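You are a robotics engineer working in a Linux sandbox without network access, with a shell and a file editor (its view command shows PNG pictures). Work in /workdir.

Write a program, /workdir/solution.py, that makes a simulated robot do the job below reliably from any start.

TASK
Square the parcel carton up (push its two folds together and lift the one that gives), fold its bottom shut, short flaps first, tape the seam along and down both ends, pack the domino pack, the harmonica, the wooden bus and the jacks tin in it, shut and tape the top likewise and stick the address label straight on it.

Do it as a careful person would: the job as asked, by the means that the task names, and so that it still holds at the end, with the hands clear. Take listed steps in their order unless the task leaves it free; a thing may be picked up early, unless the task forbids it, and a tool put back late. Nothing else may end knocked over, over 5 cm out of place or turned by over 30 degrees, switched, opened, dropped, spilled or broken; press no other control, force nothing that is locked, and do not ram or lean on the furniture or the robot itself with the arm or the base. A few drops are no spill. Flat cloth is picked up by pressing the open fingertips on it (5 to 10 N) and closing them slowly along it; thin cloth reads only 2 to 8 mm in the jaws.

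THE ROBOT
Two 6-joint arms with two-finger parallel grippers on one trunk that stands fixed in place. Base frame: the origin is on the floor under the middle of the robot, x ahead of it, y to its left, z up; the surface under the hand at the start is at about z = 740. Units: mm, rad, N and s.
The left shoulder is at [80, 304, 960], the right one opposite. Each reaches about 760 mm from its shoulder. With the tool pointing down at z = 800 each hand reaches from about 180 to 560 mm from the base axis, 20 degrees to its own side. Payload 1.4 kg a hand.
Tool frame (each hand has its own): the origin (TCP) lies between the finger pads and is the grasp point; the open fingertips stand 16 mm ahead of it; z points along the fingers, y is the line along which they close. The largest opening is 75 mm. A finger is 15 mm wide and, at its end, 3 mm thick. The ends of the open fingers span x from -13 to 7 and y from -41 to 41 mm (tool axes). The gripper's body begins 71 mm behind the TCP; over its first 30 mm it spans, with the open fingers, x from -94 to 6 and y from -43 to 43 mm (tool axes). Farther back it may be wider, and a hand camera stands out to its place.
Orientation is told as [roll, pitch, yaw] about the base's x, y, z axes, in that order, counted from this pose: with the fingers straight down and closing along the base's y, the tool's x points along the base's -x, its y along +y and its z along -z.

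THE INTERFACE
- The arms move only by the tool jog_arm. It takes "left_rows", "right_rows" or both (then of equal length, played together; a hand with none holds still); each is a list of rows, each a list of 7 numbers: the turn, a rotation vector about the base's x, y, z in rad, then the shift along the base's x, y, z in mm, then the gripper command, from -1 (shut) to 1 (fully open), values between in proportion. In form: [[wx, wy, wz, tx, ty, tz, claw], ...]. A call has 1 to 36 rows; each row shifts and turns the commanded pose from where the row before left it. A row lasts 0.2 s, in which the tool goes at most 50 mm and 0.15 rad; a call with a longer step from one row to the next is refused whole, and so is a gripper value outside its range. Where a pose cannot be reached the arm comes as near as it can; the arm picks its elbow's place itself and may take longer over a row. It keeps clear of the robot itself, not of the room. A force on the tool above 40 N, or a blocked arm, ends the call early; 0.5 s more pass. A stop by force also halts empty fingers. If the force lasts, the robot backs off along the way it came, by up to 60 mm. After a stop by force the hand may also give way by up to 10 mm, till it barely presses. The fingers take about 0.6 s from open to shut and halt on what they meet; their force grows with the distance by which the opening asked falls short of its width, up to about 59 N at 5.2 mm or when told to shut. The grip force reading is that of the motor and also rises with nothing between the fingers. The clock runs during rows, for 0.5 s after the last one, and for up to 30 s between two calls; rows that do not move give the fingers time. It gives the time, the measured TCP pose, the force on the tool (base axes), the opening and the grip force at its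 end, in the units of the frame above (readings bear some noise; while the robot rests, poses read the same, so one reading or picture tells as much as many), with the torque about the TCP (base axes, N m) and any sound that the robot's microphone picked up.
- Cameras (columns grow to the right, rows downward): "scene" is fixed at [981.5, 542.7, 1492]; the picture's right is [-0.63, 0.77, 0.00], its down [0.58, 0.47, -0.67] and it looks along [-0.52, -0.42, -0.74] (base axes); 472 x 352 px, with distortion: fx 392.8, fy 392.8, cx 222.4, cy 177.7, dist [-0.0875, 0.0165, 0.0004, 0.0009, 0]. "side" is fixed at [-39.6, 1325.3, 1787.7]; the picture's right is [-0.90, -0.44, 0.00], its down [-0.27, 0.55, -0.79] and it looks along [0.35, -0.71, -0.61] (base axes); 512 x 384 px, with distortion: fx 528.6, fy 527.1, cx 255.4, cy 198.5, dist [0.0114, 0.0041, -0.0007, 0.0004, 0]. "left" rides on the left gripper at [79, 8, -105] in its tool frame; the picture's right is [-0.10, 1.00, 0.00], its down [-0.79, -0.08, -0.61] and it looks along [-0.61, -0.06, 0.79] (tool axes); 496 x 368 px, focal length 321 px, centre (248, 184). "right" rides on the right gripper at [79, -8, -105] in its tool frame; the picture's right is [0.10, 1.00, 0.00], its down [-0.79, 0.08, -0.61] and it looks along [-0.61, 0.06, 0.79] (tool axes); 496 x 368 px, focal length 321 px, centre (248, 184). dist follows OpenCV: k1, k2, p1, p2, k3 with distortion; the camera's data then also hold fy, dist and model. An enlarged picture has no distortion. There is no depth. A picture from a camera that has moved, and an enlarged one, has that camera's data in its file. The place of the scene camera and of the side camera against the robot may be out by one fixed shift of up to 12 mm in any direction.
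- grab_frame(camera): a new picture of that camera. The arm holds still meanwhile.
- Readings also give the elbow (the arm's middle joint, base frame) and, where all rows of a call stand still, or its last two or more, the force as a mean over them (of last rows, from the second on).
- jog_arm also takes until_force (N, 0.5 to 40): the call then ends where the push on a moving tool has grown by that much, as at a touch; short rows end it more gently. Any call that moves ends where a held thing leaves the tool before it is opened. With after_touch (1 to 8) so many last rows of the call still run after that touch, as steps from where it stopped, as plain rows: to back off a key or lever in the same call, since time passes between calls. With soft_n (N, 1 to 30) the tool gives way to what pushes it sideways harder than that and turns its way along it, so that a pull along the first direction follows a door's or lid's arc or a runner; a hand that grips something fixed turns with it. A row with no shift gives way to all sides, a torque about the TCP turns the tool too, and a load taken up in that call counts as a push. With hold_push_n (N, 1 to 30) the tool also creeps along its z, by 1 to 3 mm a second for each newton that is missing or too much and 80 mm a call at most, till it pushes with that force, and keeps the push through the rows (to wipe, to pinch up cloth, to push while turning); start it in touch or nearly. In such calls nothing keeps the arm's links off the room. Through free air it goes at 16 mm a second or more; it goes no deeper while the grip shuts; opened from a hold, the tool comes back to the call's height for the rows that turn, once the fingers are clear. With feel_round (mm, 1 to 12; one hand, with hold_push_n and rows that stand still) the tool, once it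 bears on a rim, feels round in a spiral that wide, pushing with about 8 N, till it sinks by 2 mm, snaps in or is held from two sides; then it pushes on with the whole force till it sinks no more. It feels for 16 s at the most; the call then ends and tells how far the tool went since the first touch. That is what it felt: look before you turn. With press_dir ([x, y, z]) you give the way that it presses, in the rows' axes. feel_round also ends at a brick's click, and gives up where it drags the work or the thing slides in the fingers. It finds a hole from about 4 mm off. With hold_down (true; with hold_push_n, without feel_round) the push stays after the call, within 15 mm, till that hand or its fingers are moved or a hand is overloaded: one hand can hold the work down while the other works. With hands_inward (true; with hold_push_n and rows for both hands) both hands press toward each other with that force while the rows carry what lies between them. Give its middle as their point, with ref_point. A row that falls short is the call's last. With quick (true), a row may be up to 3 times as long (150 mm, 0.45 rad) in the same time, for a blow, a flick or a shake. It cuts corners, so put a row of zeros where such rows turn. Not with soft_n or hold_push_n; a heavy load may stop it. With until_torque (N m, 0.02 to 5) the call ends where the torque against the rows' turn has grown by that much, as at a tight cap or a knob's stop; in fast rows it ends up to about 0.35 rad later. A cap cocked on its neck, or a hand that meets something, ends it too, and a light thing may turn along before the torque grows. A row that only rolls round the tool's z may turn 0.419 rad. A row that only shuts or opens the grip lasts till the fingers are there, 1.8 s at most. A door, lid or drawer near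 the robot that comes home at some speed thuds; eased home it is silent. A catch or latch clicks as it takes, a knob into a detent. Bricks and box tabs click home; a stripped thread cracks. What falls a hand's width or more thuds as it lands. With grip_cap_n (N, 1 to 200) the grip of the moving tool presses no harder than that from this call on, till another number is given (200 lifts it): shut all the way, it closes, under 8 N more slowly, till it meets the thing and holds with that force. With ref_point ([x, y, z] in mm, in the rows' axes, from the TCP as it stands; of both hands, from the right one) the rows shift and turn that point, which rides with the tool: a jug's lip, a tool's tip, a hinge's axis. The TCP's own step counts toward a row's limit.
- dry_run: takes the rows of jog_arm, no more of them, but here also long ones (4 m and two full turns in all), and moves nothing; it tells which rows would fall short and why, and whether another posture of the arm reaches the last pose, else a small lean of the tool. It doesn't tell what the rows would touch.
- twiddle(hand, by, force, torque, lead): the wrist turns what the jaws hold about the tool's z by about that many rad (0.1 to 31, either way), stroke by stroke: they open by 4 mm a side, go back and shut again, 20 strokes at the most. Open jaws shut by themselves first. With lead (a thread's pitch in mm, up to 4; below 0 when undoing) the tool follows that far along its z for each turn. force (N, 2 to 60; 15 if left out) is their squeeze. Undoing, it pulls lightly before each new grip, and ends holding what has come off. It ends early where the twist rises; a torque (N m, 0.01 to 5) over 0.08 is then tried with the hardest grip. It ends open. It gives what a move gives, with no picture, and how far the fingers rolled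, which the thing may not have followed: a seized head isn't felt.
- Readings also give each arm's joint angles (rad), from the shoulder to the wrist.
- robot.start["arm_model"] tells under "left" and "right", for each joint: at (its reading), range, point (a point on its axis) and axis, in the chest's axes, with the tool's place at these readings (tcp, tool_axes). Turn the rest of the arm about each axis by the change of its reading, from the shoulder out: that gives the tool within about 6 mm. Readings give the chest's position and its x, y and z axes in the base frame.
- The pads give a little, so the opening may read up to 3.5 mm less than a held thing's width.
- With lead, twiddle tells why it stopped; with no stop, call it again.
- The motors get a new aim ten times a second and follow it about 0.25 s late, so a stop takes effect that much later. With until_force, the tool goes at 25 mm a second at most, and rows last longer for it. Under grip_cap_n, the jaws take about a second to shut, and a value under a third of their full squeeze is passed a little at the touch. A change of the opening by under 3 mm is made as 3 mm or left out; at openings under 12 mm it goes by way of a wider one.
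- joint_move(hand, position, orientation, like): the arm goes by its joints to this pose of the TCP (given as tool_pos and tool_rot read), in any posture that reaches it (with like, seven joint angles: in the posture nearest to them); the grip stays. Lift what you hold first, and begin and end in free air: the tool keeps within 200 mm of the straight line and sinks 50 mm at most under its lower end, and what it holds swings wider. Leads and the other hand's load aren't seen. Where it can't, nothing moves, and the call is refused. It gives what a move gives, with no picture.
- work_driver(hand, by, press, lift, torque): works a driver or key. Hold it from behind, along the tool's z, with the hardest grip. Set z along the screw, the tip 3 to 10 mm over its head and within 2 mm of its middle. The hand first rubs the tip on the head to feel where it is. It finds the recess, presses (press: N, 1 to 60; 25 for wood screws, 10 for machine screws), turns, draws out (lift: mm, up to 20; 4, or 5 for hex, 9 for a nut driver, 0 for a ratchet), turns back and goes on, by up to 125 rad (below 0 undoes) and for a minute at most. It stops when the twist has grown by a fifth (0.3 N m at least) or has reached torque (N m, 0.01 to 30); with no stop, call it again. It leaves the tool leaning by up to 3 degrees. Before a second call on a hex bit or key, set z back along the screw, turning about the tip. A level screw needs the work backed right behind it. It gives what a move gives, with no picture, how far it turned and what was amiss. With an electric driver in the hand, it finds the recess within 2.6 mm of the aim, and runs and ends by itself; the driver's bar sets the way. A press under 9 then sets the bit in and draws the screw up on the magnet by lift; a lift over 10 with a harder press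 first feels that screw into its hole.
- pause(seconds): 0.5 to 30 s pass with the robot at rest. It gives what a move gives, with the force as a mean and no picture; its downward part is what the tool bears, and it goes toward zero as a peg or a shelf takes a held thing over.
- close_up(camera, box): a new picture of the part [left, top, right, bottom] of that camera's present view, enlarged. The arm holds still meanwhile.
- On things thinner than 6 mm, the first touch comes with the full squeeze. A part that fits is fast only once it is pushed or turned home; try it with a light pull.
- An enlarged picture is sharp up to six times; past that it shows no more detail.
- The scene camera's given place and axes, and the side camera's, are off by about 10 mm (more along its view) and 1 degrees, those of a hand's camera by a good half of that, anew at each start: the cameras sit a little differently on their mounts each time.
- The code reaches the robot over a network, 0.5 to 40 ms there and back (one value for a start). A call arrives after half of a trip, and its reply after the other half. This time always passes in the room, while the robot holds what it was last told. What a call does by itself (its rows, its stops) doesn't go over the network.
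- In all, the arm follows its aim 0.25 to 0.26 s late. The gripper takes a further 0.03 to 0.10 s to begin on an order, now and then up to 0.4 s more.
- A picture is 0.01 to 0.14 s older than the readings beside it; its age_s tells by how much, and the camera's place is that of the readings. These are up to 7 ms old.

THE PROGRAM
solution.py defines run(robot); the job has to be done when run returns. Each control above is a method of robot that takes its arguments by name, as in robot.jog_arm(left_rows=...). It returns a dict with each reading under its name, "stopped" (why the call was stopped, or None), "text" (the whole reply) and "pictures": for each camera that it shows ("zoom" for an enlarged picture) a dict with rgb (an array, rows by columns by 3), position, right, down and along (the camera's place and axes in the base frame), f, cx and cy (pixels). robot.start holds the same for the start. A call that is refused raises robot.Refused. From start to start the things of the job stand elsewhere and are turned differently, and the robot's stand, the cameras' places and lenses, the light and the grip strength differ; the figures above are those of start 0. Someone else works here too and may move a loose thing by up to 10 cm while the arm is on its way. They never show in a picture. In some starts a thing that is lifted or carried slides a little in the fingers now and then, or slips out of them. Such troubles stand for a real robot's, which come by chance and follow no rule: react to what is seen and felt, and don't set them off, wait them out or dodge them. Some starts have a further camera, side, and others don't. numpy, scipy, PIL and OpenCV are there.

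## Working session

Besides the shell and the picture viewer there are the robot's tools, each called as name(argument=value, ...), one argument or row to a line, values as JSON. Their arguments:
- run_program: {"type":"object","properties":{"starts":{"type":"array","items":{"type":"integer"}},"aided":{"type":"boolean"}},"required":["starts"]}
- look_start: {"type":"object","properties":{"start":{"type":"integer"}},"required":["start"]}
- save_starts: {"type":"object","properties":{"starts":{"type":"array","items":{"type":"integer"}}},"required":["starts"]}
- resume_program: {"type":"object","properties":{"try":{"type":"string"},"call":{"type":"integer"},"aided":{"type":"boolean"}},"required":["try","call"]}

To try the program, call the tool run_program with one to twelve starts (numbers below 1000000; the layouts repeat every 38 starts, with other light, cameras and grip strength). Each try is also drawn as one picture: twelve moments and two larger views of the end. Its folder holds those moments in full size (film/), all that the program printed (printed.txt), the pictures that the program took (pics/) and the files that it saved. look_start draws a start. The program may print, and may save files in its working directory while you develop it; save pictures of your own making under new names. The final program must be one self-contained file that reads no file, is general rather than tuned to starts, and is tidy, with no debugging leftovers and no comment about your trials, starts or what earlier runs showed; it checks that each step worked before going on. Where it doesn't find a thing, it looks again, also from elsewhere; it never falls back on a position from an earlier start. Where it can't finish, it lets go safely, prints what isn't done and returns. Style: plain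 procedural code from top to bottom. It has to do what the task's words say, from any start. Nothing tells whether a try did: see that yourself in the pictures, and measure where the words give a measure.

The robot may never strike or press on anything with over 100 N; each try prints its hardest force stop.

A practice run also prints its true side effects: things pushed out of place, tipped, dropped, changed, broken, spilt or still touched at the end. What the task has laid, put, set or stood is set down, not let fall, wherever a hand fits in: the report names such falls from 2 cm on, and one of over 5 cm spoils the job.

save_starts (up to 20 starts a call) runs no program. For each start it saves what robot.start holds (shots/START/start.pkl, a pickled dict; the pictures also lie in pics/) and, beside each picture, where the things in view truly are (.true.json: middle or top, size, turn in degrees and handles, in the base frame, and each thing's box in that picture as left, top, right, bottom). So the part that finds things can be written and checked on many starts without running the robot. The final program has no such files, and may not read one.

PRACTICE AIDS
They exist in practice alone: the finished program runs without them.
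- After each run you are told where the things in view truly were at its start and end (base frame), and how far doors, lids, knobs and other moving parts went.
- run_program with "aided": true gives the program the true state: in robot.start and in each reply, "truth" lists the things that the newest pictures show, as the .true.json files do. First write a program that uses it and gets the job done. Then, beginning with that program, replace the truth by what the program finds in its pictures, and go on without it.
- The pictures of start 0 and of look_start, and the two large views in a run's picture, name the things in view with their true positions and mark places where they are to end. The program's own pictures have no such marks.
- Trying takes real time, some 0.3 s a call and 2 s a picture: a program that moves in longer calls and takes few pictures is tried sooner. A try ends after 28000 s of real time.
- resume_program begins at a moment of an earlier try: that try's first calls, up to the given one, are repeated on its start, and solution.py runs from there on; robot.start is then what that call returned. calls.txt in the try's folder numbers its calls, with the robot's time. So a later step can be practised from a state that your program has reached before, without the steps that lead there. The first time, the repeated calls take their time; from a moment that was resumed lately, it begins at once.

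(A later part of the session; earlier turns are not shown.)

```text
truly, at the start (base frame, mm): parcel carton middle [412.0, 114.0, 751.0], turned -91.0 degrees; domino pack middle [340.0, 464.0, 763.0], turned 30.0 degrees; parcel carton inside top [372.0, 114.0, 827.0], turned -91.0 degrees; harmonica middle [271.0, 296.0, 759.0], turned 12.0 degrees; wooden bus middle [429.0, -410.0, 764.0], turned -60.0 degrees; jacks tin middle [379.0, 353.0, 763.0], turned 7.0 degrees; address label middle [483.0, 348.0, 824.0], turned -91.0 degrees; red tape gun middle [390.0, -262.0, 778.0], turned 1.0 degrees; parcel carton left bottom flap middle [332.0, 150.0, 757.0], turned to 0.0 degrees (shut 90.0, open 0.0); label feeder middle [516.0, 347.0, 786.0], turned -91.0 degrees; parcel carton left wall middle [412.0, 149.0, 757.0], turned to 2.0 degrees (shut 90.0, open 0.0); parcel carton front bottom flap middle [328.0, 115.0, 751.0], turned to 0.0 degrees (shut 90.0, open 0.0); parcel carton right bottom flap middle [329.0, -70.0, 753.0], turned to -0.0 degrees (shut 90.0, open 0.0); parcel carton left top flap middle [492.0, 148.0, 757.0], turned to 0.0 degrees (shut 90.0, open 0.0); parcel carton right wall middle [409.0, -72.0, 753.0], turned to 2.0 degrees (shut 90.0, open 0.0); parcel carton back bottom flap middle [326.0, -35.0, 760.0], turned to 0.0 degrees (shut 90.0, open 0.0)
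truly, at the end (base frame, mm): parcel carton middle [413.0, 3.0, 796.0], turned 23.0 degrees; domino pack middle [448.0, -68.0, 770.0], turned 23.0 degrees; parcel carton inside top [443.0, -68.0, 757.0], turned 23.0 degrees; harmonica middle [467.0, -104.0, 766.0], turned 23.0 degrees; jacks tin middle [449.0, -60.0, 798.0], turned -79.0 degrees; address label middle [439.0, -41.0, 844.0], turned -67.0 degrees; red tape gun middle [398.0, -256.0, 778.0], turned 0.0 degrees; label feeder middle [516.0, 348.0, 786.0], turned -91.0 degrees; parcel carton left top flap middle [377.0, -94.0, 836.0], turned to 93.5 degrees (shut 90.0, open 0.0); parcel carton left wall middle [343.0, -110.0, 796.0], turned to 87.5 degrees (shut 90.0, open 0.0); parcel carton back top flap middle [464.0, -101.0, 842.0], turned to 90.2 degrees (shut 90.0, open 0.0); teal painting shirt middle [381.0, 629.0, 772.0], its own corners (two of the hem, then the upper outer ends) [[296.0, 615.0, 742.0], [373.0, 633.0, 741.0], [429.0, 531.0, 741.0], [324.0, 703.0, 741.0]], the middle of its top edge [471.0, 602.0, 742.0], 20% lying open; parcel carton back wall middle [478.0, -136.0, 796.0], turned to 92.5 degrees (shut 90.0, open 0.0); parcel carton left bottom flap middle [377.0, -94.0, 754.0], turned to 89.7 degrees (shut 90.0, open 0.0); parcel carton front top flap middle [428.0, -32.0, 842.0], turned to 90.4 degrees (shut 90.0, open 0.0); parcel carton back bottom flap middle [464.0, -101.0, 751.0], turned to 90.0 degrees (shut 90.0, open 0.0)
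truly, parts that move: parcel carton left bottom flap turns from 90 (shut) to 0 (open) degrees: 0 at the start, -1.9 to 153.9 on the way, 89.7 at the end; parcel carton left wall turns from 90 (shut) to 0 (open) degrees: 2 at the start, 2 to 131.6 on the way, 87.5 at the end; parcel carton front bottom flap turns from 90 (shut) to 0 (open) degrees: 0 at the start, -0.7 to 90.4 on the way, 90 at the end; parcel carton right bottom flap turns from 90 (shut) to 0 (open) degrees: -0 at the start, -0 to 156 on the way, 89.9 at the end; parcel carton left top flap turns from 90 (shut) to 0 (open) degrees: 0 at the start, 0 to 156.5 on the way, 93.5 at the end; parcel carton right wall turns from 90 (shut) to 0 (open) degrees: 2 at the start, 2 to 131.6 on the way, 87.5 at the end; parcel carton back bottom flap turns from 90 (shut) to 0 (open) degrees: 0 at the start, -5.3 to 90.4 on the way, 90 at the end; parcel carton front top flap turns from 90 (shut) to 0 (open) degrees: 0 at the start, 0 to 90.4 on the way, 90.4 at the end
[410] The label lies 1 degrees off the seam's line.

start 97: the program ran to its end; ended at 1282 s after 433 calls; force stops 0; side effects: none; picture: runs/096_start97/film.png
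truly, at the start (base frame, mm): parcel carton middle [410.0, 159.0, 751.0], turned -90.0 degrees; domino pack middle [281.0, 494.0, 763.0], turned -103.0 degrees; parcel carton inside top [370.0, 158.0, 827.0], turned -90.0 degrees; harmonica middle [288.0, 368.0, 759.0], turned -93.0 degrees; wooden bus middle [400.0, -342.0, 764.0], turned -19.0 degrees; jacks tin middle [385.0, 380.0, 763.0], turned 155.0 degrees; address label middle [476.0, 394.0, 824.0], turned -90.0 degrees; parcel carton back bottom flap middle [327.0, 8.0, 760.0], turned to 0.0 degrees (shut 90.0, open 0.0); parcel carton right bottom flap middle [331.0, -27.0, 753.0], turned to -0.0 degrees (shut 90.0, open 0.0); parcel carton back wall middle [411.0, 9.0, 760.0], turned to 178.0 degrees (shut 90.0, open 0.0); parcel carton front bottom flap middle [326.0, 158.0, 751.0], turned to 0.0 degrees (shut 90.0, open 0.0); parcel carton right wall middle [411.0, -27.0, 753.0], turned to 2.0 degrees (shut 90.0, open 0.0); packing board middle [410.0, 84.0, 744.0], turned -90.0 degrees; parcel carton left bottom flap middle [330.0, 193.0, 757.0], turned to 0.0 degrees (shut 90.0, open 0.0); parcel carton left wall middle [410.0, 194.0, 757.0], turned to 2.0 degrees (shut 90.0, open 0.0); parcel carton back top flap middle [495.0, 9.0, 760.0], turned to 0.0 degrees (shut 90.0, open 0.0)
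truly, at the end (base frame, mm): parcel carton middle [395.0, 24.0, 796.0], turned 21.0 degrees; parcel carton inside top [423.0, -48.0, 757.0], turned 21.0 degrees; harmonica middle [439.0, -91.0, 766.0], turned -158.0 degrees; wooden bus middle [412.0, -4.0, 767.0], turned 22.0 degrees; jacks tin middle [430.0, -45.0, 798.0], turned 42.0 degrees; address label middle [419.0, -21.0, 844.0], turned -69.0 degrees; label feeder middle [510.0, 395.0, 786.0], turned -90.0 degrees; red tape gun middle [405.0, -212.0, 778.0], turned 1.0 degrees; parcel carton left top flap middle [357.0, -72.0, 836.0], turned to 93.3 degrees (shut 90.0, open 0.0); parcel carton back top flap middle [443.0, -82.0, 842.0], turned to 90.3 degrees (shut 90.0, open 0.0); parcel carton back wall middle [457.0, -117.0, 796.0], turned to 92.6 degrees (shut 90.0, open 0.0); parcel carton left wall middle [322.0, -88.0, 796.0], turned to 87.4 degrees (shut 90.0, open 0.0); teal painting shirt middle [381.0, 679.0, 772.0], its own corners (two of the hem, then the upper outer ends) [[296.0, 665.0, 742.0], [373.0, 683.0, 741.0], [429.0, 581.0, 741.0], [324.0, 753.0, 741.0]], the middle of its top edge [471.0, 652.0, 742.0], 20% lying open; parcel carton left bottom flap middle [357.0, -72.0, 754.0], turned to 89.7 degrees (shut 90.0, open 0.0); parcel carton front top flap middle [409.0, -12.0, 842.0], turned to 90.4 degrees (shut 90.0, open 0.0); packing board middle [411.0, 84.0, 744.0], turned -90.0 degrees
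truly, parts that move: parcel carton back bottom flap turns from 90 (shut) to 0 (open) degrees: 0 at the start, -6.5 to 90.4 on the way, 90 at the end; parcel carton right bottom flap turns from 90 (shut) to 0 (open) degrees: -0 at the start, -0.1 to 156.4 on the way, 89.7 at the end; parcel carton back wall turns from 90 (shut) to 0 (open) degrees: 178 at the start, 48.3 to 178 on the way, 92.6 at the end; parcel carton front bottom flap turns from 90 (shut) to 0 (open) degrees: 0 at the start, -0.6 to 90.4 on the way, 90 at the end; parcel carton right wall turns from 90 (shut) to 0 (open) degrees: 2 at the start, 2 to 131.7 on the way, 87.4 at the end; parcel carton left bottom flap turns from 90 (shut) to 0 (open) degrees: 0 at the start, -0.5 to 155.7 on the way, 89.7 at the end; parcel carton left wall turns from 90 (shut) to 0 (open) degrees: 2 at the start, 2 to 131.7 on the way, 87.4 at the end; parcel carton back top flap turns from 90 (shut) to 0 (open) degrees: 0 at the start, -2 to 90.4 on the way, 90.3 at the end
[431] The label lies 1 degrees off the seam's line.

start 98: the program ran to its end; ended at 1194 s after 406 calls; force stops 0; side effects: none; picture: runs/096_start98/film.png
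truly, at the start (base frame, mm): parcel carton middle [460.0, 65.0, 751.0], turned -90.0 degrees; domino pack middle [376.0, 414.0, 763.0], turned -35.0 degrees; parcel carton inside top [420.0, 65.0, 827.0], turned -90.0 degrees; harmonica middle [307.0, 260.0, 759.0], turned -98.0 degrees; wooden bus middle [394.0, -460.0, 761.0], turned -79.0 degrees; jacks tin middle [419.0, 270.0, 763.0], turned -80.0 degrees; address label middle [527.0, 300.0, 824.0], turned -90.0 degrees; parcel carton back bottom flap middle [376.0, -85.0, 760.0], turned to 0.0 degrees (shut 90.0, open 0.0); parcel carton front bottom flap middle [376.0, 65.0, 751.0], turned to 0.0 degrees (shut 90.0, open 0.0); parcel carton left bottom flap middle [380.0, 100.0, 757.0], turned to 0.0 degrees (shut 90.0, open 0.0); parcel carton back wall middle [460.0, -85.0, 760.0], turned to 178.0 degrees (shut 90.0, open 0.0); packing board middle [460.0, -10.0, 744.0], turned -90.0 degrees; parcel carton left wall middle [460.0, 100.0, 757.0], turned to 2.0 degrees (shut 90.0, open 0.0); label feeder middle [560.0, 300.0, 786.0], turned -90.0 degrees; parcel carton back top flap middle [544.0, -85.0, 760.0], turned to 0.0 degrees (shut 90.0, open 0.0); parcel carton left top flap middle [539.0, 100.0, 757.0], turned to 0.0 degrees (shut 90.0, open 0.0)
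truly, at the end (base frame, mm): parcel carton middle [418.0, -7.0, 796.0], turned 20.0 degrees; domino pack middle [449.0, -80.0, 770.0], turned 21.0 degrees; parcel carton inside top [444.0, -80.0, 757.0], turned 20.0 degrees; harmonica middle [461.0, -119.0, 766.0], turned -160.0 degrees; wooden bus middle [432.0, -39.0, 767.0], turned 23.0 degrees; jacks tin middle [454.0, -75.0, 798.0], turned 56.0 degrees; address label middle [442.0, -48.0, 844.0], turned -72.0 degrees; red tape gun middle [455.0, -311.0, 778.0], turned 0.0 degrees; parcel carton left top flap middle [377.0, -102.0, 836.0], turned to 92.9 degrees (shut 90.0, open 0.0); teal painting shirt middle [431.0, 579.0, 772.0], its own corners (two of the hem, then the upper outer ends) [[346.0, 565.0, 742.0], [423.0, 583.0, 741.0], [479.0, 481.0, 741.0], [374.0, 653.0, 741.0]], the middle of its top edge [521.0, 552.0, 742.0], 20% lying open; label feeder middle [560.0, 300.0, 786.0], turned -90.0 degrees; parcel carton back top flap middle [463.0, -114.0, 842.0], turned to 90.3 degrees (shut 90.0, open 0.0); parcel carton left wall middle [342.0, -116.0, 796.0], turned to 87.6 degrees (shut 90.0, open 0.0); parcel carton back wall middle [476.0, -150.0, 796.0], turned to 92.4 degrees (shut 90.0, open 0.0); parcel carton front top flap middle [431.0, -43.0, 842.0], turned to 90.4 degrees (shut 90.0, open 0.0); parcel carton left bottom flap middle [377.0, -102.0, 754.0], turned to 89.7 degrees (shut 90.0, open 0.0)
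truly, parts that move: parcel carton back bottom flap turns from 90 (shut) to 0 (open) degrees: 0 at the start, -3.9 to 90.4 on the way, 90 at the end; parcel carton front bottom flap turns from 90 (shut) to 0 (open) degrees: 0 at the start, -0.8 to 90.4 on the way, 90 at the end; parcel carton left bottom flap turns from 90 (shut) to 0 (open) degrees: 0 at the start, -0.7 to 155.9 on the way, 89.7 at the end; parcel carton back wall turns from 90 (shut) to 0 (open) degrees: 178 at the start, 47.8 to 178 on the way, 92.4 at the end; parcel carton left wall turns from 90 (shut) to 0 (open) degrees: 2 at the start, 2 to 132.2 on the way, 87.6 at the end; parcel carton back top flap turns from 90 (shut) to 0 (open) degrees: 0 at the start, -1.7 to 90.4 on the way, 90.3 at the end; parcel carton left top flap turns from 90 (shut) to 0 (open) degrees: 0 at the start, 0 to 155.9 on the way, 92.9 at the end; parcel carton right wall turns from 90 (shut) to 0 (open) degrees: 2 at the start, 2 to 132.2 on the way, 87.6 at the end
[403] The label lies 2 degrees off the seam's line.

start 99: the program ran to its end; ended at 1234 s after 434 calls; force stops 0; side effects: none; picture: runs/096_start99/film.png
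truly, at the start (base frame, mm): parcel carton middle [455.0, -45.0, 751.0], turned -90.0 degrees; domino pack middle [390.0, 280.0, 763.0], turned -2.0 degrees; parcel carton inside top [415.0, -45.0, 827.0], turned -90.0 degrees; harmonica middle [277.0, 7.0, 759.0], turned 70.0 degrees; wooden bus middle [451.0, -561.0, 764.0], turned 123.0 degrees; jacks tin middle [501.0, 306.0, 763.0], turned -54.0 degrees; address label middle [523.0, 190.0, 824.0], turned -90.0 degrees; parcel carton back bottom flap middle [371.0, -195.0, 760.0], turned to 0.0 degrees (shut 90.0, open 0.0); parcel carton front bottom flap middle [371.0, -45.0, 751.0], turned to 0.0 degrees (shut 90.0, open 0.0); parcel carton back wall middle [455.0, -195.0, 760.0], turned to 178.0 degrees (shut 90.0, open 0.0); parcel carton left bottom flap middle [375.0, -10.0, 757.0], turned to 0.0 degrees (shut 90.0, open 0.0); packing board middle [455.0, -120.0, 744.0], turned -90.0 degrees; parcel carton left wall middle [455.0, -10.0, 757.0], turned to 2.0 degrees (shut 90.0, open 0.0); parcel carton back top flap middle [539.0, -195.0, 760.0], turned to 0.0 degrees (shut 90.0, open 0.0); label feeder middle [556.0, 190.0, 786.0], turned -90.0 degrees; parcel carton front top flap middle [539.0, -45.0, 751.0], turned to 0.0 degrees (shut 90.0, open 0.0)
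truly, at the end (base frame, mm): parcel carton middle [413.0, -12.0, 796.0], turned 20.0 degrees; domino pack middle [445.0, -84.0, 770.0], turned 21.0 degrees; parcel carton inside top [439.0, -84.0, 757.0], turned 20.0 degrees; harmonica middle [464.0, -129.0, 766.0], turned 21.0 degrees; wooden bus middle [425.0, -41.0, 768.0], turned -156.0 degrees; jacks tin middle [451.0, -84.0, 798.0], turned -91.0 degrees; address label middle [518.0, 192.0, 825.0], turned -92.0 degrees; parcel carton front top flap middle [426.0, -48.0, 842.0], turned to 90.3 degrees (shut 90.0, open 0.0); parcel carton left top flap middle [373.0, -107.0, 837.0], turned to 91.5 degrees (shut 90.0, open 0.0); parcel carton back top flap middle [459.0, -118.0, 842.0], turned to 90.3 degrees (shut 90.0, open 0.0); parcel carton left wall middle [338.0, -122.0, 796.0], turned to 87.4 degrees (shut 90.0, open 0.0); parcel carton back wall middle [472.0, -154.0, 796.0], turned to 92.6 degrees (shut 90.0, open 0.0); parcel carton right top flap middle [512.0, -59.0, 836.0], turned to 93.3 degrees (shut 90.0, open 0.0); parcel carton left bottom flap middle [373.0, -107.0, 754.0], turned to 89.7 degrees (shut 90.0, open 0.0); parcel carton front bottom flap middle [426.0, -48.0, 751.0], turned to 90.0 degrees (shut 90.0, open 0.0); parcel carton right wall middle [547.0, -44.0, 796.0], turned to 87.4 degrees (shut 90.0, open 0.0)
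truly, parts that move: parcel carton back bottom flap turns from 90 (shut) to 0 (open) degrees: 0 at the start, -4.4 to 90.4 on the way, 90 at the end; parcel carton front bottom flap turns from 90 (shut) to 0 (open) degrees: 0 at the start, -0.7 to 90.4 on the way, 90 at the end; parcel carton back wall turns from 90 (shut) to 0 (open) degrees: 178 at the start, 47.9 to 178 on the way, 92.6 at the end; parcel carton left bottom flap turns from 90 (shut) to 0 (open) degrees: 0 at the start, -1.4 to 156.2 on the way, 89.7 at the end; parcel carton left wall turns from 90 (shut) to 0 (open) degrees: 2 at the start, 2 to 132.1 on the way, 87.4 at the end; parcel carton back top flap turns from 90 (shut) to 0 (open) degrees: 0 at the start, -1.2 to 90.4 on the way, 90.3 at the end; parcel carton front top flap turns from 90 (shut) to 0 (open) degrees: 0 at the start, -0.1 to 90.4 on the way, 90.3 at the end; parcel carton right bottom flap turns from 90 (shut) to 0 (open) degrees: -0 at the start, -0.2 to 154.2 on the way, 89.8 at the end
[377] Could not stick the label on: the left hand cannot reach [387.  11. 991.]
[399] Could not stick the label on: the left hand cannot reach [387.  11. 991.]
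[421] Could not stick the label on: the left hand cannot reach [387.  11. 991.]
FAILED stick the label on
```

```bash
cd /workdir; wc -l src/*.py; ls runs | tail -15
```

```text
  494 src/p1_core.py
  176 src/p2_camera.py
  114 src/p3_calib.py
  175 src/p4_things.py
  396 src/p5_carton.py
  199 src/p6_tape.py
  177 src/p7_pack.py
  145 src/p8_label.py
  236 src/p9_run.py
 2112 total
094_start90
094_start91
095_start90
096_start76
096_start79
096_start86
096_start90
096_start92
096_start93
096_start94
096_start95
096_start96
096_start97
096_start98
096_start99
```

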